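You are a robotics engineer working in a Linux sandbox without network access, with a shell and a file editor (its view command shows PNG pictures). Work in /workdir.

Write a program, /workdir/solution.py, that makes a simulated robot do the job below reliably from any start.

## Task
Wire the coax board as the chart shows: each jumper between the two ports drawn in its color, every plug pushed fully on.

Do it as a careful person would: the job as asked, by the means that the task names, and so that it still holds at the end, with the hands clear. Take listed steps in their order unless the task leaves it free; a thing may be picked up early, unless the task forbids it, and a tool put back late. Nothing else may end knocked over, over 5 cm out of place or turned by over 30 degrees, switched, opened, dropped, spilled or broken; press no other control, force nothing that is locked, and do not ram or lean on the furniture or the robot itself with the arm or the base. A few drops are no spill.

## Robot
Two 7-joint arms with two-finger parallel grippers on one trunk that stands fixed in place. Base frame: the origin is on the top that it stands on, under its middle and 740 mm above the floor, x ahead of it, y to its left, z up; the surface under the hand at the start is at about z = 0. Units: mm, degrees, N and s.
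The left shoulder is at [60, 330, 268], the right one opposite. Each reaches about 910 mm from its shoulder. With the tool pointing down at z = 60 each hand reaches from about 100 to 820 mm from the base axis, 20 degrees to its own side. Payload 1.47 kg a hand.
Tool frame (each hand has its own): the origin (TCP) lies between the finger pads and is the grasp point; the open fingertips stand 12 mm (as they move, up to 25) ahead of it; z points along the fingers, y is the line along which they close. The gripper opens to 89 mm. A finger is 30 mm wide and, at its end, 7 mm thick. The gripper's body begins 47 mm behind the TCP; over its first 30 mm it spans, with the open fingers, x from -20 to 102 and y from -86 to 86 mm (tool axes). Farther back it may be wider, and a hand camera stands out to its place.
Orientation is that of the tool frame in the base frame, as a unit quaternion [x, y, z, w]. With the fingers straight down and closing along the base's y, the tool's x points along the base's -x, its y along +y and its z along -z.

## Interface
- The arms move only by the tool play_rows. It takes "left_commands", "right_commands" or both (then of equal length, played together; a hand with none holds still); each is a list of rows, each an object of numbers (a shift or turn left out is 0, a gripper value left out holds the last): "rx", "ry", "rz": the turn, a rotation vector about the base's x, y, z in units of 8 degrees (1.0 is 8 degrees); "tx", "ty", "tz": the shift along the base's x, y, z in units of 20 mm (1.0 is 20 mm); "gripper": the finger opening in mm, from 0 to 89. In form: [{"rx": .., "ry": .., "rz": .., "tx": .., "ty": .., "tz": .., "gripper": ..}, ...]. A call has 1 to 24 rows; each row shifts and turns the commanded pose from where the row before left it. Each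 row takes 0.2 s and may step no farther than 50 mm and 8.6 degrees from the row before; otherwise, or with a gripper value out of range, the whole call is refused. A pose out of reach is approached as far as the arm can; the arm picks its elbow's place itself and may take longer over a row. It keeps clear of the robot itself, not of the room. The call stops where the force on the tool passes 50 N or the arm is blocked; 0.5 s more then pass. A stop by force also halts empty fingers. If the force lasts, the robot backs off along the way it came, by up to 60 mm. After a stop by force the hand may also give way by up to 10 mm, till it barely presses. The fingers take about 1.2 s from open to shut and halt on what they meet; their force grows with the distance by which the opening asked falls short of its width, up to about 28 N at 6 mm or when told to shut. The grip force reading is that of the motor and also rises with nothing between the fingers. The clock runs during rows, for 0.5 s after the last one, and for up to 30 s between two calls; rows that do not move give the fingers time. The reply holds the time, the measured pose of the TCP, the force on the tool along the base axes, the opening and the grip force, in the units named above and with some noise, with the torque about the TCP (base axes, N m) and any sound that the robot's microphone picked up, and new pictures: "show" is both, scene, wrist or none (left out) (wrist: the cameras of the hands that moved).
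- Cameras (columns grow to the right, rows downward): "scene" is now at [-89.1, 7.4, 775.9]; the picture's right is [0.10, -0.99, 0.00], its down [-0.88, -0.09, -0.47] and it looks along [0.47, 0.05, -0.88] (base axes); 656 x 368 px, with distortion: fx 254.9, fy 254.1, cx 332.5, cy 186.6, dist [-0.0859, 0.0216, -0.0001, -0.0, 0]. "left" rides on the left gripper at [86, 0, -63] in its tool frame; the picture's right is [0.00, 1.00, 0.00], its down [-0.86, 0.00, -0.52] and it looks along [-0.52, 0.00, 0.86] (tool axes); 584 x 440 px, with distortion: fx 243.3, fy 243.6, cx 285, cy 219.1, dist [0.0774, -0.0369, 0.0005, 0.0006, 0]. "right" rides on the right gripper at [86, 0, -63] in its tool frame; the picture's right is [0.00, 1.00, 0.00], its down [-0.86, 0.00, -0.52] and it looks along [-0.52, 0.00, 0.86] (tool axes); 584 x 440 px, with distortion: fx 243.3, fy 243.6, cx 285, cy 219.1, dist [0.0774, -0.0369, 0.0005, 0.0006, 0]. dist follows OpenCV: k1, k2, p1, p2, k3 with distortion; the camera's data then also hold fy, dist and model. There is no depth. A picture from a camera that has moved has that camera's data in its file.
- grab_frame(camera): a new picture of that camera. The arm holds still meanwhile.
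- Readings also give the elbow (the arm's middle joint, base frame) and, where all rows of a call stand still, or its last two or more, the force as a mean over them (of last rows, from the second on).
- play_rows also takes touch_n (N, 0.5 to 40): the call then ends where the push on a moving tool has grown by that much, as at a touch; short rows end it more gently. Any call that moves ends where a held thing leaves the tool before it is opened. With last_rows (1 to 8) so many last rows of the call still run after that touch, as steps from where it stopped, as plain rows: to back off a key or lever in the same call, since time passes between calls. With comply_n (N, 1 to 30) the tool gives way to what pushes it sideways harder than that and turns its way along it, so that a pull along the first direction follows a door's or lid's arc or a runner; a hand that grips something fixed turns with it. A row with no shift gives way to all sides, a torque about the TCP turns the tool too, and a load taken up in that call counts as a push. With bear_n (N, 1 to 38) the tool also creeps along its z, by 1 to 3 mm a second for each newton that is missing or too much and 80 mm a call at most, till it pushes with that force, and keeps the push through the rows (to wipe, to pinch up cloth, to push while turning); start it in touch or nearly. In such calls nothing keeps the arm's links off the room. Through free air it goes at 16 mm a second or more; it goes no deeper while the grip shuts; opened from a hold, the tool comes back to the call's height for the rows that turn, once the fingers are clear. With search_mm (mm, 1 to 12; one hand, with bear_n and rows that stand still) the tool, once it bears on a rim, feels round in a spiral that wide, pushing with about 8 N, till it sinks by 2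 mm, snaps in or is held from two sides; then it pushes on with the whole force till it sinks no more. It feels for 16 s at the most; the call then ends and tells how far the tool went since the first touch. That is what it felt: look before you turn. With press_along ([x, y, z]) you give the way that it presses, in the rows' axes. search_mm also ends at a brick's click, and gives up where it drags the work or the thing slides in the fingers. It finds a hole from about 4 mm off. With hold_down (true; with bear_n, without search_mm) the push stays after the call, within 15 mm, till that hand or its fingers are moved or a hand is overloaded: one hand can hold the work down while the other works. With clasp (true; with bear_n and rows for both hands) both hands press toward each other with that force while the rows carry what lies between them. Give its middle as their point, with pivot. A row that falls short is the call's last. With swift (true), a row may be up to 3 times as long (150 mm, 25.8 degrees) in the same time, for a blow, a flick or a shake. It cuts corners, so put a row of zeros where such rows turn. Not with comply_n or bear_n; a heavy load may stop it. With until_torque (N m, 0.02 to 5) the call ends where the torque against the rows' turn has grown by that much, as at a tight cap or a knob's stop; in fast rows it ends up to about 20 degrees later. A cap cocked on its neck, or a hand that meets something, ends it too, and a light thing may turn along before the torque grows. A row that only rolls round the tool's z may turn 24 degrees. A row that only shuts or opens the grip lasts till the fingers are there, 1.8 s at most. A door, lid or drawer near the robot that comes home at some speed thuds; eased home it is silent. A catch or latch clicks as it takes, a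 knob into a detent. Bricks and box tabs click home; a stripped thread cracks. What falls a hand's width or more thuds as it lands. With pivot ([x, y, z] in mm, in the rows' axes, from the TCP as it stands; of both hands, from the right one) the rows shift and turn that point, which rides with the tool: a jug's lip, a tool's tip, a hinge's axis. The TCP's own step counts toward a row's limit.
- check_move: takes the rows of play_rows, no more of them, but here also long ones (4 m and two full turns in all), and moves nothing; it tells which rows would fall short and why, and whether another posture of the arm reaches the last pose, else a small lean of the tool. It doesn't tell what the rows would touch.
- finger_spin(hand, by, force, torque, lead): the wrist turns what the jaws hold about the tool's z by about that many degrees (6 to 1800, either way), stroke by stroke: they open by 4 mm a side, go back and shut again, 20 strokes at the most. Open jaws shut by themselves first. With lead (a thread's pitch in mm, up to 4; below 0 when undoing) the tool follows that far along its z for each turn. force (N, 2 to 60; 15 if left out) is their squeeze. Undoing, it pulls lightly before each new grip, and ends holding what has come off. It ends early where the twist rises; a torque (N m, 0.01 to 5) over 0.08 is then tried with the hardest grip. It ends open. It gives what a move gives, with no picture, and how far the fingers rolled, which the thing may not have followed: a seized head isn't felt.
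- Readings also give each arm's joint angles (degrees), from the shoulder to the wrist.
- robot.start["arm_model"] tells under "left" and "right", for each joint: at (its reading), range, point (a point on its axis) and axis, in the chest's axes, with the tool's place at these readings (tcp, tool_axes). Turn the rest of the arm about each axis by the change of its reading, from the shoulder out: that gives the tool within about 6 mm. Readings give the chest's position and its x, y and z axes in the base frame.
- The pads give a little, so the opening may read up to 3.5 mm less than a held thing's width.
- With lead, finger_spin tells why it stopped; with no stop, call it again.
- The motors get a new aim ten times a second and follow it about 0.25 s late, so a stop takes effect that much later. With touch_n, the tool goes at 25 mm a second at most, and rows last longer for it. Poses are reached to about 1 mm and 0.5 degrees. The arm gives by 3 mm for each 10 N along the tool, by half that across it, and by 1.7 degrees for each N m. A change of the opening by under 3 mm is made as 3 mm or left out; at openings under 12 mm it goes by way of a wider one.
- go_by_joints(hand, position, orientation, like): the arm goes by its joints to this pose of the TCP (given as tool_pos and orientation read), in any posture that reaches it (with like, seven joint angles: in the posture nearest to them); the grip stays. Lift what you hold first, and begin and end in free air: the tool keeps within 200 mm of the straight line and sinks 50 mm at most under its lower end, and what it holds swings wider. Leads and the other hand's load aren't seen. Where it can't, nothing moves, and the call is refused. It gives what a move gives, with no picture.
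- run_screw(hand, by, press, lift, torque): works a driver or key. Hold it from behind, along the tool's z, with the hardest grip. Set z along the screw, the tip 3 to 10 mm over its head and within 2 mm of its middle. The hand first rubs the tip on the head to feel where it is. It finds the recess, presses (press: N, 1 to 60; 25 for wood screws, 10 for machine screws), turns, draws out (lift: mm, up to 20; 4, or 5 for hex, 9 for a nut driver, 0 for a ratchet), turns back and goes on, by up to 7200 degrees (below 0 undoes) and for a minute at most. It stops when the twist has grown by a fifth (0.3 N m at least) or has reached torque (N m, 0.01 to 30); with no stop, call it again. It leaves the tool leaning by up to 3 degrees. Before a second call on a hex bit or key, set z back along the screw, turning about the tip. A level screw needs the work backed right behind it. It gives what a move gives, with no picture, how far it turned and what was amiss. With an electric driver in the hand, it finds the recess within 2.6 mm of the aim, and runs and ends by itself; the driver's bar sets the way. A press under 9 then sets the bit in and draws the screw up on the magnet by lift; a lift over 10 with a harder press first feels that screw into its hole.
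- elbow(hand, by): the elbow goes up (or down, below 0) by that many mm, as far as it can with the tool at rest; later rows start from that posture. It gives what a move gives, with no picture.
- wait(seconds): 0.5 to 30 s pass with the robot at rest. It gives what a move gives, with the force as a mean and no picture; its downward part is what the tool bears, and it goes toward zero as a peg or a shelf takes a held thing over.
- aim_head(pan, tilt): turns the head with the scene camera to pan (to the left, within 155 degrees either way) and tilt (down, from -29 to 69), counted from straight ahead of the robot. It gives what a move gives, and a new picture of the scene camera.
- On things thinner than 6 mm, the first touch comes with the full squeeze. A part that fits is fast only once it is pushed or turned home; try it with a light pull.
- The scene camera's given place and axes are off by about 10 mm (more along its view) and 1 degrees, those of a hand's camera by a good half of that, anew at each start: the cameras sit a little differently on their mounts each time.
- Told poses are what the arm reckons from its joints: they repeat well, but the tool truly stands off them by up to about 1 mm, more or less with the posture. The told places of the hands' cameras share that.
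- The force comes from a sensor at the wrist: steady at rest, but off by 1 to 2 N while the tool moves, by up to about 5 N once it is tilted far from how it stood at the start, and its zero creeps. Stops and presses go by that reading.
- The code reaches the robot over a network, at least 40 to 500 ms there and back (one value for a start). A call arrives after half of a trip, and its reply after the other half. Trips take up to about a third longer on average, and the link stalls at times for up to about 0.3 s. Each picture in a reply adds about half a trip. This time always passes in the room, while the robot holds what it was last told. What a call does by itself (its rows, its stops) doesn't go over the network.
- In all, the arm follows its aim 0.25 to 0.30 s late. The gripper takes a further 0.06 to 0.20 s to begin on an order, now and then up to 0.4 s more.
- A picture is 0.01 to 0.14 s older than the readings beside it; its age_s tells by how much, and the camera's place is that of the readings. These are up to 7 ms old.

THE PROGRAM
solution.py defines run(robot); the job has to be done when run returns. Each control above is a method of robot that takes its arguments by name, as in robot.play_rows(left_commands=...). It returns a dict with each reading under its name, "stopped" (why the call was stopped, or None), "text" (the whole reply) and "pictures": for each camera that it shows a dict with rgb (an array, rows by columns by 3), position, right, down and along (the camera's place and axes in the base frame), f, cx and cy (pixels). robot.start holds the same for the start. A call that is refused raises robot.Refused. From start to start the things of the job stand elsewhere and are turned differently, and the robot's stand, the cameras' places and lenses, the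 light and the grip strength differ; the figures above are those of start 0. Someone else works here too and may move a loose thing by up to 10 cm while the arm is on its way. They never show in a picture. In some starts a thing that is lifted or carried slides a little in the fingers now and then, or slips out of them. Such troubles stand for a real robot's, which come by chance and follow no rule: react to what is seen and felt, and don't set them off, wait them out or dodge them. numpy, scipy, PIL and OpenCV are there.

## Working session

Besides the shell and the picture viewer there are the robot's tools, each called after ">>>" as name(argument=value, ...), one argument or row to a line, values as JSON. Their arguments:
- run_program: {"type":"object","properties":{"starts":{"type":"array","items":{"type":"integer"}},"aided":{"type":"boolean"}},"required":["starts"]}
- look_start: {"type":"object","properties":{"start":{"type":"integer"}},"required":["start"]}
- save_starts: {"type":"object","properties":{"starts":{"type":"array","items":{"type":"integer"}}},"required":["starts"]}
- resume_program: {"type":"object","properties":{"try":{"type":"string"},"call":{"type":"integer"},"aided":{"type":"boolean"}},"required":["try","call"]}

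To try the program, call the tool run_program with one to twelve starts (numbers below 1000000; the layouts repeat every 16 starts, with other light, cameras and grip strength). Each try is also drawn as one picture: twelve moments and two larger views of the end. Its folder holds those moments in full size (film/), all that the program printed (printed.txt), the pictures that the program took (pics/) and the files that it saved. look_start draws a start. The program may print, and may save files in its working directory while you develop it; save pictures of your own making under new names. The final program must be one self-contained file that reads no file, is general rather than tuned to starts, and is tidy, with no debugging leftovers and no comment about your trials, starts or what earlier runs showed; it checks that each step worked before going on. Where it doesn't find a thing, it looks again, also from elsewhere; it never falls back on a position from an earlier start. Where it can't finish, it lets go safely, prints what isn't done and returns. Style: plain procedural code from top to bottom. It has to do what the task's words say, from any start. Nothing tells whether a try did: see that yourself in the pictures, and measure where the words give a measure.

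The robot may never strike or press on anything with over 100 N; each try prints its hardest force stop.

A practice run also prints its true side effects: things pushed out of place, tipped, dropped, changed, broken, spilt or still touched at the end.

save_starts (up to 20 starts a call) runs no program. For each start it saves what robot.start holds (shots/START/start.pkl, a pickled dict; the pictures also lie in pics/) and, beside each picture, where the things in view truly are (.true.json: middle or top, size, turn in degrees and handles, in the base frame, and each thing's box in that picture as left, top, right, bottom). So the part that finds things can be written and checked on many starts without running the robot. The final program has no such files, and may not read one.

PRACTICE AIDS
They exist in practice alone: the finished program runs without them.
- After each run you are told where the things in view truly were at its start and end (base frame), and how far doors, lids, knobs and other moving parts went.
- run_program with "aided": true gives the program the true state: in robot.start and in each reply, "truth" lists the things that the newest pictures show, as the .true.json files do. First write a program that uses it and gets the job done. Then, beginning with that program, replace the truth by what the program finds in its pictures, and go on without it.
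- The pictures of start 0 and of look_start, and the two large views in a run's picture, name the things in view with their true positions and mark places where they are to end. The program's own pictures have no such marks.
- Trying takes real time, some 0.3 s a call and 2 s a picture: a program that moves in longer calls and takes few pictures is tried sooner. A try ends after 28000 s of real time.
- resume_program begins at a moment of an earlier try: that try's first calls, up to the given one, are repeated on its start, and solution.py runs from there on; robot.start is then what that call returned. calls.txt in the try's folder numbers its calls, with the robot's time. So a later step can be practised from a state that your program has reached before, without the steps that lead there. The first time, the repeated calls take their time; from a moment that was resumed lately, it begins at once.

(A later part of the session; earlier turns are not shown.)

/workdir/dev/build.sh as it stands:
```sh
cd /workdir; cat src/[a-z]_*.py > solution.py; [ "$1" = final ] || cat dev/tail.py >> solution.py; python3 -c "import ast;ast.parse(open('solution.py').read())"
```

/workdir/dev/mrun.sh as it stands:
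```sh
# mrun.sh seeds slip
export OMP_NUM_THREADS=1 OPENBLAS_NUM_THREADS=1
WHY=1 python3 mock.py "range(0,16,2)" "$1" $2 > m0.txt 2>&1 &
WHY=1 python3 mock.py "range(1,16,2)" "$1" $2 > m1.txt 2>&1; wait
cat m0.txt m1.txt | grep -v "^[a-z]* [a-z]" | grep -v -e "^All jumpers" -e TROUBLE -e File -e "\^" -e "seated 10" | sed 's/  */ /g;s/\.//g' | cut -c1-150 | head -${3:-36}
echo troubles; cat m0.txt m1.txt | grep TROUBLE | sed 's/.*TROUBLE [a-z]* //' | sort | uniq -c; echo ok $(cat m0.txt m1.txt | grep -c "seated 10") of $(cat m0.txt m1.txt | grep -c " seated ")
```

```bash
cd /workdir && cat src/f_survey.py src/g_pick.py src/z_run.py dev/tail.py
```

```text
# ---------------------------------------------------------------- getting to know the room

def park(hand):
    """Takes a hand out of the way, high up on its own side."""
    base = bot.arms[hand].points[0] * [1, 1, 0]
    headings = (60, 75, 45) if hand == 'left' else (-20, -45, 20)
    places = [base + about_z(heading) @ [330, 0, 420] for heading in headings]
    if length(pose_of(hand)[:3] - places).min() > 15:
        reach(hand, [(cost, [np.r_[place, bearing(place - base) + turn, 0, 0]])
                     for place, cost in zip(places, (0, 0, 15)) for turn in (-100, -50, 0, 50, 100)])
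    raise_elbow(hand)


def withdraw(hand):
    """Opens a hand and, if it is low, lifts it gently. Where a cable holds it back, it gives way till that slips off."""
    bot.held[hand] = None
    if bot.now[hand + '_width'] < 25:
        grip(hand, 28)
    ways = [(cost, backed(pose_of(hand), back)) for cost, back in ((0, 15), (5, 40), (10, 70))]
    for limit in (6, 6, 6, 12):
        if pose_of(hand)[2] > 230:
            return
        options = [(cost + lower / 5, [first, np.r_[first[:2], max(250 - lower, first[2] + 10), first[3:]]])
                   for cost, first in ways for lower in (0, 60)]
        corners = plan({hand: options}, free=(1,))[1]
        try:
            return travel(corners, 20, touch_n=limit)
        except Trouble:
            now = pose_of(hand)
            way = unit(np.multiply(bot.now[hand + '_contact_force'], [1, 1, 0]) / 2 - toward(now[3]))
            note('HOOKED', hand, now, bot.now[hand + '_contact_force'])
            ways = [(cost, shifted(now, step * way - sink * UP)) for cost, step, sink in ((0, 45, 10), (5, 25, 0), (10, 0, 0))]
    raise Trouble('the ' + hand + ' hand is caught')


def find_board():
    """Places the board to within a few mm, from a picture that a hand takes from over it."""
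    score, rough = max((match_board(view_of(p)) for p in bot.now['pictures'].values()), key=lambda match: match[0])
    for hand in HANDS:
        move(hand, np.r_[pose_of(hand)[:2], 420, pose_of(hand)[3:]], speed=45)
    park('left')
    for target in ([rough[:2]] if score > .6 else []) + [(350, 150), (300, 300), (350, 0)]:
        for distance in (400, 480):
            try:
                score, board = match_board(look_at('right', np.r_[target, 30], (distance,), range(0, 360, 20), (-20, -5)))
            except Trouble:
                continue
            note('board', score, rough, board); tag('board')
            if score > .85:
                bot.board = board
                return
    raise Trouble('the board is not to be seen')


def find_chart():
    """Places the chart. Returns the two ports of each colour, and the picture that shows them."""
    from_head = match_chart(view_of(bot.robot.start['pictures']['scene']))[1]
    aim = np.r_[on_board([180, 0, 0])[:2], bot.board[2]]
    for distance, turn, tilt in ((350, 0, 25), (350, 0, 25), (300, 0, 30), (330, 25, 15), (330, -25, 15), (430, 0, 10)):
        foot, axes = chart_frame(aim)
        yaws = bearing(axes[:, 2]) + turn + np.array([0, -12, 12])
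        try:
            view = look_at('right', foot + 170 * axes[:, 1], (distance, distance - 40), yaws, (tilt, tilt - 15))
        except Trouble:
            aim = from_head
            continue
        score, chart = match_chart(view)
        wiring = read_chart(view, chart)
        note('chart', score, chart, wiring)
        if wiring:
            bot.chart = chart
            return wiring, view.picture
        aim = chart if score > .3 else from_head
    raise Trouble('the chart cannot be read')


def calibrate(hand):
    """Finds how a hand's camera sits on its mount, and where this hand has the ports."""
    pictures, yaws = [], []
    for count, (aside, distance, tilt) in enumerate(((100, 180, -5), (0, 175, 15), (-100, 175, 5), (-80, 160, -20),
                                                     (90, 150, -20), (-100, 150, -10), (0, 200, 0))):
        free = [yaw for yaw in range(0, 360, 15) if all(abs(wrap(yaw - used)) > 75 for used in yaws[-2:])]
        try:
            view = look_at(hand, on_board([0, aside, 50]), (distance, distance + 30), free, (tilt, tilt + 15))
        except Trouble:
            continue
        pictures.append(view.picture)
        yaws.append(pose_of(hand)[3])
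        if len(pictures) >= 3:
            values, agreeing = fit_camera(pictures, np.r_[bot.board, np.zeros(6)])
            if (agreeing >= 4).sum() >= 3:
                bot.board, bot.boards[hand], bot.fix[hand] = values[:3], values[:3], values[3:]
                bot.white[hand] = white_of([view_of(picture, values[3:]) for picture in pictures])
                return
    raise Trouble('the ports are not to be seen')


# ---------------------------------------------------------------- picking a jumper up

def may_lie_at(place):
    """Rules out the robot's own feet, the floor behind them, and the plugs on the board."""
    taken = [*on_board(PORTS[list(bot.plugged)]), *(arm.points[0] for arm in bot.arms.values())]
    return place[0] > -60 and length(np.array(taken)[:, :2] - place[:2]).min() > 45


def search_table(colour):
    """Looks over the table till a plug of the colour shows; yields its place."""
    spots = [('right', -40, -330), ('left', 0, 330), ('left', 0, 0), ('left', -130, 300), ('right', -120, -230),
             ('left', 140, 330), ('right', 120, -330), ('left', 0, 540), ('right', 0, -480)]
    if bot.side.get(colour) == 'left':
        spots.insert(0, spots.pop(1))
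    doubtful = []
    for hand, x, y in spots:
        park(OTHER[hand])
        try:
            view = look_at(hand, on_board([x, y, 0]), (420, 360), range(0, 360, 30), (-15, 0))
        except Trouble:
            continue
        tag('survey ' + colour)
        seen = {name: [plug for plug in lying_plugs(view, name) if may_lie_at(plug.middle)] for name in TINTS}
        for name, plugs in seen.items():
            if plugs and plugs[0].match > .68:
                bot.side[name] = 'left' if in_board(plugs[0].middle)[1] > 0 else 'right'
        doubtful += [plug for plug in seen[colour] if plug.match <= .68]
        yield from (plug.middle for plug in seen[colour] if plug.match > .68)
    yield from (plug.middle for plug in plainest(doubtful)[:4])


def look_twice(hand, target):
    """Two close pictures of a place, taken a step apart."""
    options = []
    for distance, tilt in ((200, -10), (200, 10), (230, 30), (230, -35), (290, -10)):
        for yaw in range(0, 360, 30):
            pose, step = view_pose(target, distance, yaw, tilt), 40 * toward(yaw + 90)
            options.append((.03 * abs(tilt + 10) + .04 * (distance - 200), [shifted(pose, step), shifted(pose, -step)]))
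    second = options[reach(hand, options, 89)][1][1]
    first = look(hand)
    tag('close')
    move(hand, second, speed=40)
    return [first, look(hand)]


def table_grasp(plug, along, yaw, tilt):
    """The pose in which the finger ends straddle a lying plug so far from its mouth, just clear of what it lies on."""
    sine, cosine = np.sin(np.radians(tilt)), np.cos(np.radians(tilt))
    depth = 25 * cosine + 15.5 * abs(sine) - 6
    line = depth * np.array([sine, 0, cosine]) + np.arange(-45, 45)[:, None] * [cosine, 0, -sine]
    between = line[(np.abs(line[:, 0]) < 15.5) & (line[:, 2] < 25)].mean(0)
    return pose_with(between, plug.middle + (along - 19) * plug.axis * [1, 1, 0], (yaw, tilt, 0))


def finger_room(view, plug, along):
    """How much of the jumpers lies under the fingers at best, and the sideways shift of the hand for that."""
    aside, across = unit(np.cross(plug.axis, UP)), np.arange(-28, 29)
    area = grid(plug.middle + (along - 35) * plug.axis - 28 * aside - 2 * UP, 2 * plug.axis, aside, 17, len(across))
    filled = np.max([np.nan_to_num(sample(view, likeness(view, name), area)) for name in TINTS], 0).mean(0)
    play_mm = int(13.5 - np.interp(along, *PROFILE))
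    under, shift = min((filled[np.abs(np.abs(across - shift) - 15.5) < 4].mean() + .01 * abs(shift), shift)
                       for shift in range(-play_mm, play_mm + 1))
    return under, shift * aside


def note_held(hand, plug, ready, along=18):
    """Remembers how a plug sits in a hand, and whether it can be pushed on like that."""
    pose = pose_of(hand)
    flat = axes_of(pose) * [1, 0, 1]
    bot.held[hand] = SimpleNamespace(mouth=(plug.mouth - pose[:3]) @ flat, axis=unit(plug.axis @ flat), along=along, ready=ready, port=None)


def holds(hand, along=None):
    """Whether the fingers stand as far apart as a jumper is thick at the place where they took it."""
    thickness = 2 * np.interp(along or bot.held[hand].along, *PROFILE)
    return abs(bot.now[hand + '_width'] - thickness + .3) < 3


def pick_at(hand, colour, place):
    """Takes a lying plug of the colour near a place, if need be by its cable. Tells whether that worked."""
    for _ in range(5):
        views = look_twice(hand, place)
        tag('close ' + colour)
        plugs = [plug for plug in plugs_in(views, colour, place, 190)
                 if plug.match > .55 and abs(plug.axis[2]) < .7 and may_lie_at(plug.middle)]
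        note('close', colour, [(p.middle, p.axis, round(p.match, 2), round(p.fit, 2)) for p in plugs])
        if not plugs:
            return False
        options, choices = [], []
        for plug, along in product(plugs, (18, 60)):
            misses = sum(length(plug.mouth + along * plug.axis - missed) < 10 for missed in bot.missed)
            cost = 50 * finger_room(views[1], plug, along)[0] + .02 * length(plug.middle - place) + 16 * misses + 28 * (along > 18)
            for yaw in (bearing(plug.axis), bearing(-plug.axis)):
                for tilt in (0, 20, -20, 35, -35, 48, -48):
                    grasp = table_grasp(plug, along, yaw, tilt)
                    options.append((cost + .08 * abs(tilt), [backed(grasp, 75), grasp, backed(grasp, 50)]))
                    choices.append((plug, along, yaw, tilt))
        plug, along, yaw, tilt = choices[reach(hand, options, 24)]
        view = look(hand)
        tag('pregrasp')
        again = fit_plug([view], [likeness(view, colour)], plug, holds=((UP, 0, 3), (UP, 30, 3)))
        note('pregrasp', along, yaw, tilt, again.middle - plug.middle, again.match, again.fit, finger_room(view, again, along))
        place = plug.middle
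        bot.missed.append(plug.mouth + along * plug.axis)
        if again.match < .4 or length(again.middle - place) > 5:
            continue
        grasp = shifted(table_grasp(again, along, yaw, tilt), finger_room(view, again, along)[1])
        move(hand, backed(grasp, 20))
        play({hand: rows_through(hand, [backed(grasp, back) for back in (15, 10, 6, 3, 0)])}, touch_n=10)
        short = pose_of(hand)[2] - grasp[2]
        if bot.now['stopped']:
            move(hand, backed(pose_of(hand), 1))
        if short < 3.5:
            grip(hand, 0)
            note('picked', short, bot.now[hand + '_width'], bot.now[hand + '_finger_force'])
            if holds(hand, along):
                note_held(hand, again, False, along)
                return True
            grip(hand, 26)
        move(hand, backed(grasp, 75))
    return False


def pick_up(colour):
    """Gets one plug of a lying jumper into a hand."""
    for place in search_table(colour):
        for hand in sorted(HANDS, key=lambda hand: length(place - bot.arms[hand].points[0])):
            try:
                park(OTHER[hand])
                if pick_at(hand, colour, place):
                    return
                break
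            except Trouble:
                note('pick', hand, _tb.format_exc()[-60:])
                withdraw(hand)
    raise Trouble('the jumper was not found or could not be taken')


# ---------------------------------------------------------------- the job

def survey():
    """Finds the board, reads the chart, measures the ports with each hand's camera, and settles the order."""
    find_board()
    bot.wiring, picture = find_chart()
    for hand in ('right', 'left'):
        calibrate(hand)
        note('cal', bot.board, bot.fix[hand][:3], np.degrees(bot.fix[hand][3:]))
        park(hand)
    bot.chart = match_chart(view_of(picture, bot.fix['right']))[1]
    bot.wiring = {colour: bot.wiring[colour] for colour in best_order()}
    note('order', list(bot.wiring))


def attempt(name, step, tries):
    """Runs a step till it gets through, so many times at most. Tells whether it did."""
    for bot.attempt in range(tries):
        try:
            step()
            return True
        except (Trouble, bot.robot.Refused) as trouble:
            note('TROUBLE', name, trouble, [f.name for f in _tb.extract_tb(trouble.__traceback__)][1:])
            print(name + ':', trouble)
    return False


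def wire_jumper(colour):
    """Wires one jumper. Where that fails a few times, it is laid down, to be taken afresh."""
    def go_on():
        if is_wired(colour):
            return free_hands()
        spot = free_spot()
        regroup(colour, spot)
        wire(colour, spot)

    def give_up():
        if not is_wired(colour):
            spot = free_spot()
            regroup(colour, spot)
            lay_down(spot)
        free_hands()

    for _ in range(2):
        if attempt(colour + ' jumper', go_on, 4):
            return
        if not attempt('laying the ' + colour + ' jumper down', give_up, 3):
            bot.held = dict.fromkeys(HANDS)


def run(robot):
    bot.robot, bot.now, bot.head = robot, robot.start, robot.start['pictures']['scene']['position']
    bot.arms = {hand: build_arm(robot.start, hand) for hand in HANDS}
    bot.fix, bot.white = {hand: np.zeros(6) for hand in HANDS}, {hand: np.zeros(2) for hand in HANDS}
    bot.board, bot.boards, bot.chart, bot.wiring = None, {}, None, {}
    bot.held, bot.plugged = dict.fromkeys(HANDS), {}
    bot.loose, bot.side, bot.missed, bot.random = [], {}, [], np.random.default_rng(0)
    if not attempt('looking round', survey, 3):
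        print('Not done: no jumper is wired.')
        return
    for _ in range(2):
        for colour in bot.wiring:
            if not is_wired(colour):
                wire_jumper(colour)
        for port in bare_ports():
            bot.plugged.pop(port, None)
        if all(map(is_wired, bot.wiring)):
            break
    attempt('clearing the hands', free_hands, 3)
    missing = [colour for colour in bot.wiring if not is_wired(colour)]
    print('Not done: ' + ', '.join(missing) if missing else 'All jumpers are wired as the chart shows.')


# ---- development harness
import pickle as _pk, time as _tm, traceback as _tb
np.set_printoptions(precision=2, suppress=True, linewidth=200)
LOG = dict(pics=[], notes=[], truth={}, calls=0, replies=[])
def note(*a):
    s = '[%d %.0fs] ' % (LOG['calls'], bot.now['time_s']) + ' '.join(str(x) for x in a)
    LOG['notes'].append(s); open('notes.txt', 'a').write(s + '\n')
def tag(s): LOG['pics'][-1]['tag'] = s
class _Spy:
    def __init__(self, robot): self._r = robot; self.start = robot.start; self.Refused = robot.Refused
    def __getattr__(self, name):
        f = getattr(self._r, name)
        def g(**k):
            r = f(**k); LOG['calls'] += 1
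            LOG['replies'].append((LOG['calls'], name, {a: b for a, b in k.items() if 'commands' not in a}, {a: b for a, b in r.items() if a != 'pictures'}))
            if r.get('stopped') or r.get('heard'): note(name, 'stopped:', r.get('stopped'), 'heard:', r.get('heard'))
            for c, p in (r.get('pictures') or {}).items():
                LOG['pics'].append(dict(p, cam=c, call=LOG['calls'], truth=r.get('truth'), tag='', now={a: b for a, b in bot.now.items() if a not in ('pictures', 'text', 'truth')},
                                        state={a: _pk.loads(_pk.dumps(getattr(bot, a, None))) for a in ('fix', 'board', 'boards', 'chart', 'plugged', 'wiring', 'white', 'held')}))
            for t in r.get('truth') or []: LOG['truth'][(t['name'], tuple(np.round(np.array(t['centre']) / 5)))] = t
            return r
        return g
_run = run
def run(robot):
    t = _tm.process_time()
    try: _run(_Spy(robot))
    except Exception: note(_tb.format_exc()); print('EXC', _tb.format_exc()[-300:])
    finally:
        LOG['start'] = {a: b for a, b in robot.start.items()}
        note('cpu', round(_tm.process_time() - t)); _pk.dump(LOG, open('log.pkl', 'wb'))
```

```bash
cd /workdir && cat src/h_hand.py src/i_push.py
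```

```text
# ---------------------------------------------------------------- from hand to hand

def free_spot():
    """A place over bare table between the arms, where a plug can hang with room for a hand."""
    spots = on_board(grid(np.array([-100, -500, 45]), (10, 0, 0), (0, 10, 0), 25, 22).reshape(-1, 3))
    clear = room_gaps(spots, 0)
    left, right = (length(spots[:, :2] - bot.arms[hand].points[0, :2]) for hand in HANDS)
    best = np.argmax(.6 * clear.clip(0, 160) + room_gaps(spots + 135 * UP, 0).clip(0, 200) - (left - 540).clip(0) - (325 - right).clip(0) - .1 * left)
    spot = np.r_[spots[best, :2], 70 + (150 - clear[best]).clip(0) / 2]
    return spot + min(bot.attempt, 3) * bot.random.uniform((-15, -15, 0), (15, 15, 10))


def own_side(hand):
    """The bearing from the free spot on which a hand keeps out of the other's way."""
    return 80 if hand == 'left' else -80


def hang_offset(hand, angles):
    """Where the free plug hangs from the tool's origin, when a hand holds the other end."""
    axes, held = axes_of([0, 0, 0, *angles]), bot.held[hand]
    axis = axes @ held.axis
    outward = unit(axes[:, 0] * [1, 1, 0]) * np.sign(held.axis[0])
    return axes @ held.mouth + held.along * axis + (96 - 36 * abs(axis[2])) * outward - (356 - 71 * axis[2] - held.along) * UP


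def holder_poses(hand, spot):
    """Costs and poses from which the free plug hangs at the spot, with the holding hand leaning to its own side."""
    flipped = bot.held[hand].axis[0] > 0
    for tilt in (25, 8):
        for turn in (0, -25, 25, -50, 50):
            angles = own_side(hand) + turn + 180 * flipped, -tilt if flipped else tilt, 0
            yield .06 * abs(turn) + .1 * (25 - tilt), np.r_[spot - hang_offset(hand, angles), angles]


def carry_to_spot(hand, spot):
    """Lifts the jumper clear of everything and lets it hang over the spot."""
    now, options = pose_of(hand), []
    for cost, goal in holder_poses(hand, spot):
        for radius in (0, 260, 340):
            first, middle, last = round_base(hand, (now, goal), 470, radius)
            options.append((cost, [backed(now, 50), np.r_[first[:2], max(now[2], 200), now[3], now[4] / 2, 0],
                                   np.r_[first, now[3], 0, 0], np.r_[middle, now[3], 0, 0], np.r_[last, goal[3:]], goal]))
    travel(plan({hand: options}, hanging=(3, 5), free=(1, 2, 3), either_way=True)[1], 32)
    raise_elbow(hand)


def hang_views(hand, target, used):
    """Two pictures of a hanging plug, from the hand's own side and with the bare table behind it."""
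    holder, options = OTHER[hand], []
    feet = np.array([arm.links[0][:, :3] for arm in bot.arms.values()]).reshape(-1, 3)
    for turn in range(-60, 61, 15):
        for arc, tilt in ((30, 30), (-30, 30), (20, 30), (-20, 30), (25, 15), (-25, 15)):
            yaws = own_side(hand) + turn + arc * np.linspace(-1, 1, 5)
            sights = target - (toward(yaws[[0, -1]]) + .5 * UP)[:, None] * np.linspace(0, 2 * target[2], 12)[:, None]
            behind = np.minimum(room_gaps(sights, 0), ball_gaps(sights, 0, feet, np.array(70))).min(1)
            cost = (turn / 40) ** 2 - .1 * abs(arc) + 3 * (behind < 22).sum() + sum(6 * np.exp(-abs(yaws[2] - yaw) / 20) for yaw in used)
            options.append((cost, [view_pose(target, 240, yaw, tilt, tilt - 19) for yaw in (*yaws, own_side(hand))]))
    top = pose_of(holder)[:3]
    bot.loose = [(*(target + (top - target) * [k ** 3, k ** 3, k]), 18) for k in np.arange(0, .9, .08)]
    try:
        poses = options[reach(hand, options, 89)][1]
    finally:
        bot.loose = []
    bot.now = bot.robot.wait(seconds=2.5)
    if not holds(holder):
        raise Trouble('the jumper slipped from the hand')
    first = look(hand)
    tag('hang1')
    move(hand, *poses[1:5], speed=40)
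    return [first, look(hand)], poses[2][3]


def hold_pose(plug, yaw):
    """The pose in which a hand holds an upright plug for pushing it on."""
    lean = Rotation.align_vectors([plug.axis], [UP])[0].as_matrix()
    axes = lean @ axes_of([0, 0, 0, yaw, HOLD_TILT, 0])
    return pose_from(plug.mouth - axes @ HOLD_MOUTH, axes)


def near_hanging(hand, plug, cable):
    """Brings the open hand near a hanging plug, from a side on which the cable is not in its way."""
    yaws, balls, options = own_side(hand) + np.arange(-105, 106, 15), hand_balls(46)[8:], []
    for yaw in yaws:
        grasp, now = hold_pose(plug, yaw), pose_of(hand)
        gap = ball_gaps((cable - grasp[:3]) @ axes_of(grasp), 0, balls[:, :3], balls[:, 3]).min()
        halfway = view_pose(plug.middle, 230, now[3] + wrap(yaw - now[3]) / 2, 30, 6)
        beside_holder = max(0, 85 - abs(wrap(yaw - bearing(pose_of(OTHER[hand])[:3] - plug.middle))))
        options.append((((yaw - own_side(hand)) / 45) ** 2 + 8 * np.exp(-gap / 6) + .6 * beside_holder,
                        [halfway, shifted(grasp, 55 * toward(yaw) + 25 * UP), grasp, shifted(grasp, 40 * UP)]))
    index, corners = plan({hand: options}, 46, free=(0,))
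    note('near', yaws[index[hand]], options[index[hand]][0])
    travel({hand: corners[hand][:3]}, 35, 46)
    return yaws[index[hand]]


def take_hanging(hand, colour):
    """Takes the plug that hangs from the other hand."""
    holder = OTHER[hand]
    target, used = pose_of(holder)[:3] + hang_offset(holder, pose_of(holder)[3:]), []
    for count in range(6):
        views, yaw = hang_views(hand, target, used)
        tag('hang2')
        used.append(yaw)
        likes = [likeness(view, colour) for view in views]
        plugs = [plug for plug in plugs_in(views, colour, target, 150) if plug.axis[2] > 0]
        plugs.sort(key=lambda plug: plug.middle[2] < 25)
        note('hang', hand, target, pose_of(holder), [(p.middle, p.axis, round(p.match, 2), round(p.fit, 2)) for p in plugs])
        if not plugs:
            continue
        plug = plugs[0]
        if plug.mouth[2] < 18:
            move(holder, shifted(pose_of(holder), 30 * UP), speed=10)
            target = target + 30 * UP
            continue
        far, target = length(plug.middle - target) > 70, plug.middle
        if far:
            continue
        yaw = near_hanging(hand, plug, cable_above(views, likes, plug))
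        view = look(hand)
        tag('hang3')
        again = fit_plug(views + [view], likes + [likeness(view, colour)], plug)
        note('hang3', again.middle - plug.middle, again.axis, again.match, again.fit)
        if again.fit < (.71 - .03 * count) * plug.fit or length(again.middle - plug.middle) > 2:
            continue
        grasp = hold_pose(again, yaw)
        move(hand, shifted(grasp, 25 * toward(yaw)), grasp, speed=12)
        grip(hand, 0)
        note('took', bot.now[hand + '_width'], bot.now[hand + '_finger_force'])
        if holds(hand, 18):
            note_held(hand, again, True)
            look(hand); tag('held ' + colour)
            return
        grip(hand, 46)
        move(hand, shifted(grasp, 55 * toward(yaw) + 25 * UP))
    raise Trouble('the hanging plug could not be taken')


def let_hang(hand, spot):
    """The other hand rises, this one sinks and lets go: its plug then hangs over the spot."""
    keeper, flipped = OTHER[hand], bot.held[hand].axis[0] > 0
    risen = shifted(pose_of(keeper), 50 * UP * (pose_of(keeper)[2] < 200))
    options = {hand: [], keeper: [(cost, [risen, np.r_[spot + 90 * toward(top[3]) + 170 * UP, top[3:]], top, top])
                                  for cost, top in holder_poses(keeper, spot)]}
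    for turn, tilt in ((0, 30), (-30, 30), (30, 30), (0, 15), (-45, 15), (45, 15)):
        away = own_side(hand) + turn
        angles = away + 180 * flipped, -tilt if flipped else tilt, 0
        end = np.r_[spot + 55 * toward(away) + 55 * UP, angles]
        options[hand].append((0, [pose_of(hand), np.r_[spot + 105 * toward(away) + 180 * UP, angles], end, shifted(end, 70 * toward(away))]))
    corners = plan(options, free=(0, 1))[1]
    travel({name: poses[:4] for name, poses in corners.items()}, 30)
    if not holds(keeper):
        raise Trouble('the plug slipped from the hand')
    grip(hand, 60)
    bot.held[hand] = None
    move(hand, corners[hand][4], speed=20)
    raise_elbow(keeper)


def level_hands(spot):
    """Both hands, each with its plug, come to one height over the spot."""
    options = {}
    for hand in HANDS:
        now = pose_of(hand)
        risen = shifted(now, 50 * UP * (now[2] < 200))
        clear = np.r_[now[:2], 275, now[3], now[4] / 2, 0] if length(now[:2] - spot[:2]) > 150 else risen
        options[hand] = [(.03 * abs(turn) + .05 * (HOLD_TILT - tilt),
                          [risen, clear, np.r_[spot[:2] + 85 * toward(own_side(hand) + turn)[:2], 275, own_side(hand) + turn, tilt, 0]])
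                         for turn in (0, -25, 25, -50, 50) for tilt in (HOLD_TILT, 20)]
    travel(plan(options, free=(1, 2))[1], 30)
    for hand in HANDS:
        raise_elbow(hand)


def lay_down(spot):
    """Lays the jumper that the hands hold on the table."""
    if all(bot.held.values()):
        let_hang('left', spot)
        park('left')
    for hand in HANDS:
        if bot.held[hand]:
            carry_to_spot(hand, spot)
            yaw = pose_of(hand)[3]
            lows = [np.r_[spot[:2] + 110 * toward(way)[:2], 48, yaw + turn, 0, 0] for way in range(0, 360, 30) for turn in (0, -45, 45)]
            travel(plan({hand: [(0, [shifted(low, 120 * UP), low]) for low in lows]}, 28, free=(0,))[1], 20)
            withdraw(hand)


# ---------------------------------------------------------------- pushing the plugs on

def port_pose(hand, port, yaw, mouth_z, lean=0):
    """The pose in which a hand has its plug upright over a port, with the mouth at that height."""
    held = bot.held[hand]
    mouth, axis = (held.mouth, held.axis) if held else (HOLD_MOUTH, HOLD_AXIS)
    tilt = np.degrees(np.arctan2(-axis[0], -axis[2]))
    return pose_with(mouth, on_board([*PORTS[port, :2], mouth_z], bot.boards[hand]), (yaw, tilt - lean, 0))


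def descents(hand, ports):
    """The ways down to these ports: each a port, the hand's turn from its own side, and three poses."""
    for port, turn in product(ports, range(-135, 136, 15)):
        yaw = own_side(hand) + turn
        over = port_pose(hand, port, yaw, 68)
        yield port, turn, [np.r_[over[:2] + 20 * toward(yaw)[:2], 275, over[3:]], over, port_pose(hand, port, yaw, SEATED_Z)]


def best_order():
    """The order of the jumpers that leaves the hands most room beside those that are wired before."""
    costs = {}
    for colour, ports in bot.wiring.items():
        options = {hand: [(.02 * abs(turn), ways_to(hand, poses[0])[2] + poses[1:]) for _, turn, poses in descents(hand, ports)]
                   for hand in HANDS}
        ways = open_ways(options, 26, either_way=True)
        others = [name for name in bot.wiring if name != colour]
        for before in (names for count in range(len(bot.wiring)) for names in combinations(others, count)):
            bot.plugged = {port: True for name in before for port in bot.wiring[name]}
            ends = [SimpleNamespace(q=w.q[:, -1:], paths=w.paths[:, -1:], cost=w.cost + snagging(w.paths[:, -3:], 26)
                                    + crowding(body_gaps(hand, w.q[:, -1], 26, True)[:, None], 99)) for hand, w in ways.items()]
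            with suppress(Trouble):
                costs[colour, frozenset(before)] = pair_up(*ends, 26)[0]
        bot.plugged = {}
    return min(permutations(bot.wiring),
               key=lambda order: sum(costs.get((colour, frozenset(order[:k])), 200) for k, colour in enumerate(order)))


def carry_to_ports(ports):
    """Both hands bring their plugs just over the two ports. Returns each hand's port."""
    choices = {hand: list(descents(hand, ports)) for hand in HANDS}
    options = {hand: [(.02 * abs(turn), [np.r_[(pose_of(hand) + poses[0])[:3] / 2, own_side(hand) + turn / 2, 25, 0], *poses])
                      for _, turn, poses in choices[hand]] for hand in HANDS}
    index, corners = plan(options, 26, free=(0, 1))
    note('ports', corners['left'][-1], corners['right'][-1])
    travel({hand: poses[:3] for hand, poses in corners.items()}, 32)
    travel({hand: poses[2:4] for hand, poses in corners.items()}, 20)
    return {hand: choices[hand][index[hand]][0] for hand in HANDS}


def press(hand, force, search):
    """Feels for the port in a spiral and pushes straight down. Tells whether the plug snapped home."""
    reply = play({hand: [{}] * 3}, bear_n=force, search_mm=search, press_along=[0, 0, -1])
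    note('push', hand, force, search, pose_of(hand)[:3] + axes_of(pose_of(hand)) @ HOLD_MOUTH, pose_of(hand)[3:], bot.now[hand + '_width'], reply.get('heard'), reply['text'].split('first touch:')[-1][:19].strip())
    if 'snap' not in str(reply.get('heard')) or force > 30: look(hand); tag('pushed')
    return 'snap' in str(reply.get('heard'))


def press_straighter(hand, upright):
    """Presses harder on a plug that stands part way on its port, leaning against the way the arm gave before."""
    now, mouth = pose_of(hand), bot.held[hand].mouth
    move(hand, pose_with(mouth, now[:3] + axes_of(now) @ mouth + UP, upright[3:] - .7 * wrap(now[3:] - upright[3:])), speed=8)
    return press(hand, 38, 1)


def press_collar(hand, port):
    """Presses a plug that stands part way on its port by its collar, where the fingers cannot slide."""
    top, yaw = on_board([*PORTS[port, :2], SEATED_Z + 47], bot.boards[hand]), pose_of(hand)[3]
    grip(hand, 24)
    bot.held[hand], bot.plugged[port] = None, False
    move(hand, pose_with((0, 0, 25), top, (yaw, 25, 0)), speed=10)
    grip(hand, 6)
    return press(hand, 38, 1)


def push_on(hand, port):
    """Feels the held plug onto its port and pushes till it snaps home."""
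    look(hand); tag('over')
    yaw, held = pose_of(hand)[3], bot.held[hand]
    for search, lean in ((5, 1), (9, 4)):
        if not holds(hand):
            raise Trouble('the plug slipped from the hand')
        above = port_pose(hand, port, yaw, 54, lean)
        move(hand, np.r_[pose_of(hand)[:2], above[2], pose_of(hand)[3:]], above, speed=8)
        held.port = port
        snapped = press(hand, FIRST_PUSH, search)
        part_way = not snapped and 8 < above[2] - pose_of(hand)[2] < 14
        if snapped or part_way and (press_straighter(hand, above) or press_collar(hand, port)):
            bot.plugged[port] = True
            return
        if part_way:
            break
    held.ready = False
    raise Trouble('the plug does not go on ' + PORT_NAMES[port])


def take_standing(port):
    """Takes a plug that stands on a port back into a free hand."""
    for hand in sorted(HANDS, key=lambda hand: length(on_board(PORTS[port]) - bot.arms[hand].points[0])):
        if bot.held[hand] is None:
            grasps = [port_pose(hand, port, own_side(hand) + turn, SEATED_Z + 1) for turn in range(-135, 136, 15)]
            options = [(0, [shifted(backed(grasp, 25), 150 * UP), backed(grasp, 25), grasp, shifted(grasp, 120 * UP),
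                            np.r_[grasp[:2], 275, own_side(hand), 20, 0]]) for grasp in grasps]
            snapped = bot.plugged.pop(port)
            try:
                poses = options[reach(hand, options, 28)][1]
            finally:
                bot.plugged[port] = False
            move(hand, *poses[1:3], speed=12)
            grip(hand, 0)
            if holds(hand, 18):
                bot.held[hand] = SimpleNamespace(mouth=HOLD_MOUTH, axis=HOLD_AXIS, along=18, ready=snapped, port=port)
            else:
                bot.plugged.pop(port)
                withdraw(hand)
                park(hand)
            return


def pull_off(hand):
    """Draws a held plug up off its port."""
    held = bot.held[hand]
    move(hand, shifted(pose_of(hand), 30 * UP), speed=4)
    if not holds(hand):
        raise Trouble('the plug does not come off ' + PORT_NAMES[held.port])
    bot.plugged.pop(held.port, None)
    held.port = None


def is_wired(colour):
    return all(bot.plugged.get(port) for port in bot.wiring[colour])


def free_hands():
    """Takes the hands that have nothing in them out of the way."""
    empty = [hand for hand in HANDS if bot.held[hand] is None or not holds(hand)]
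    for hand in empty:
        withdraw(hand)
    for hand in empty:
        park(hand)


def regroup(colour, spot):
    """After a mishap: takes a half-wired jumper off the board again."""
    free_hands()
    for port in bot.wiring[colour]:
        if port in bot.plugged and not any(held and held.port == port for held in bot.held.values()):
            take_standing(port)
    for hand in HANDS:
        if bot.held[hand] and bot.held[hand].port is not None:
            pull_off(hand)
    if all(bot.held.values()):
        level_hands(spot)


def wire(colour, spot):
    """Takes a jumper to its ports, going on from what the hands hold."""
    if not any(bot.held.values()):
        pick_up(colour)
    for hand in HANDS:
        if bot.held[hand] is None:
            carry_to_spot(OTHER[hand], spot)
            take_hanging(hand, colour)
    for hand in HANDS:
        if not bot.held[hand].ready:
            let_hang(hand, spot)
            take_hanging(hand, colour)
    level_hands(spot)
    if length(np.subtract(bot.now['left_contact_force'], bot.now['right_contact_force'])) > 10:
        bot.held['left'].ready = bot.held['right'].ready = False
        raise Trouble('the cable is caught and has tugged at the plugs')
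    for hand, port in carry_to_ports(bot.wiring[colour]).items():
        push_on(hand, port)
    bot.held = dict.fromkeys(HANDS)
    free_hands()


def bare_ports():
    """The ports on which two looks from above show no plug."""
    counts = np.zeros(len(PORTS))
    for yaws in (range(30, 151, 20), range(-150, -29, 20)):
        for aside in (90, -100):
            try:
                view = look_at('left', on_board([0, aside, 50]), (240, 270), yaws, (-20, -5))
            except Trouble:
                continue
            tag('check')
            counts += [port_pixel(view, top, 2) is not None for top in on_board(PORTS, bot.boards['left'])]
    note('bare', counts)
    return np.flatnonzero(counts >= 2)
```

```bash
cd /workdir/dev && time sh mrun.sh "[0]" 0
```

```text
 CABLE
 miss left [12] [339 -43 213 65 30 -0] [356 -74 92 64 50 21] [-15 47 57 113 16 54 81] ['wire', 'take_hanging', 'near_hanging']
troubles
ok 16 of 16
real	4m4.952s
user	7m17.639s
sys	0m35.066s
```

```bash
cd /workdir && sh dev/build.sh && wc -l solution.py && rm -rf /tmp/src_019 && cp -r src /tmp/src_019
```

```text
1588 solution.py
```

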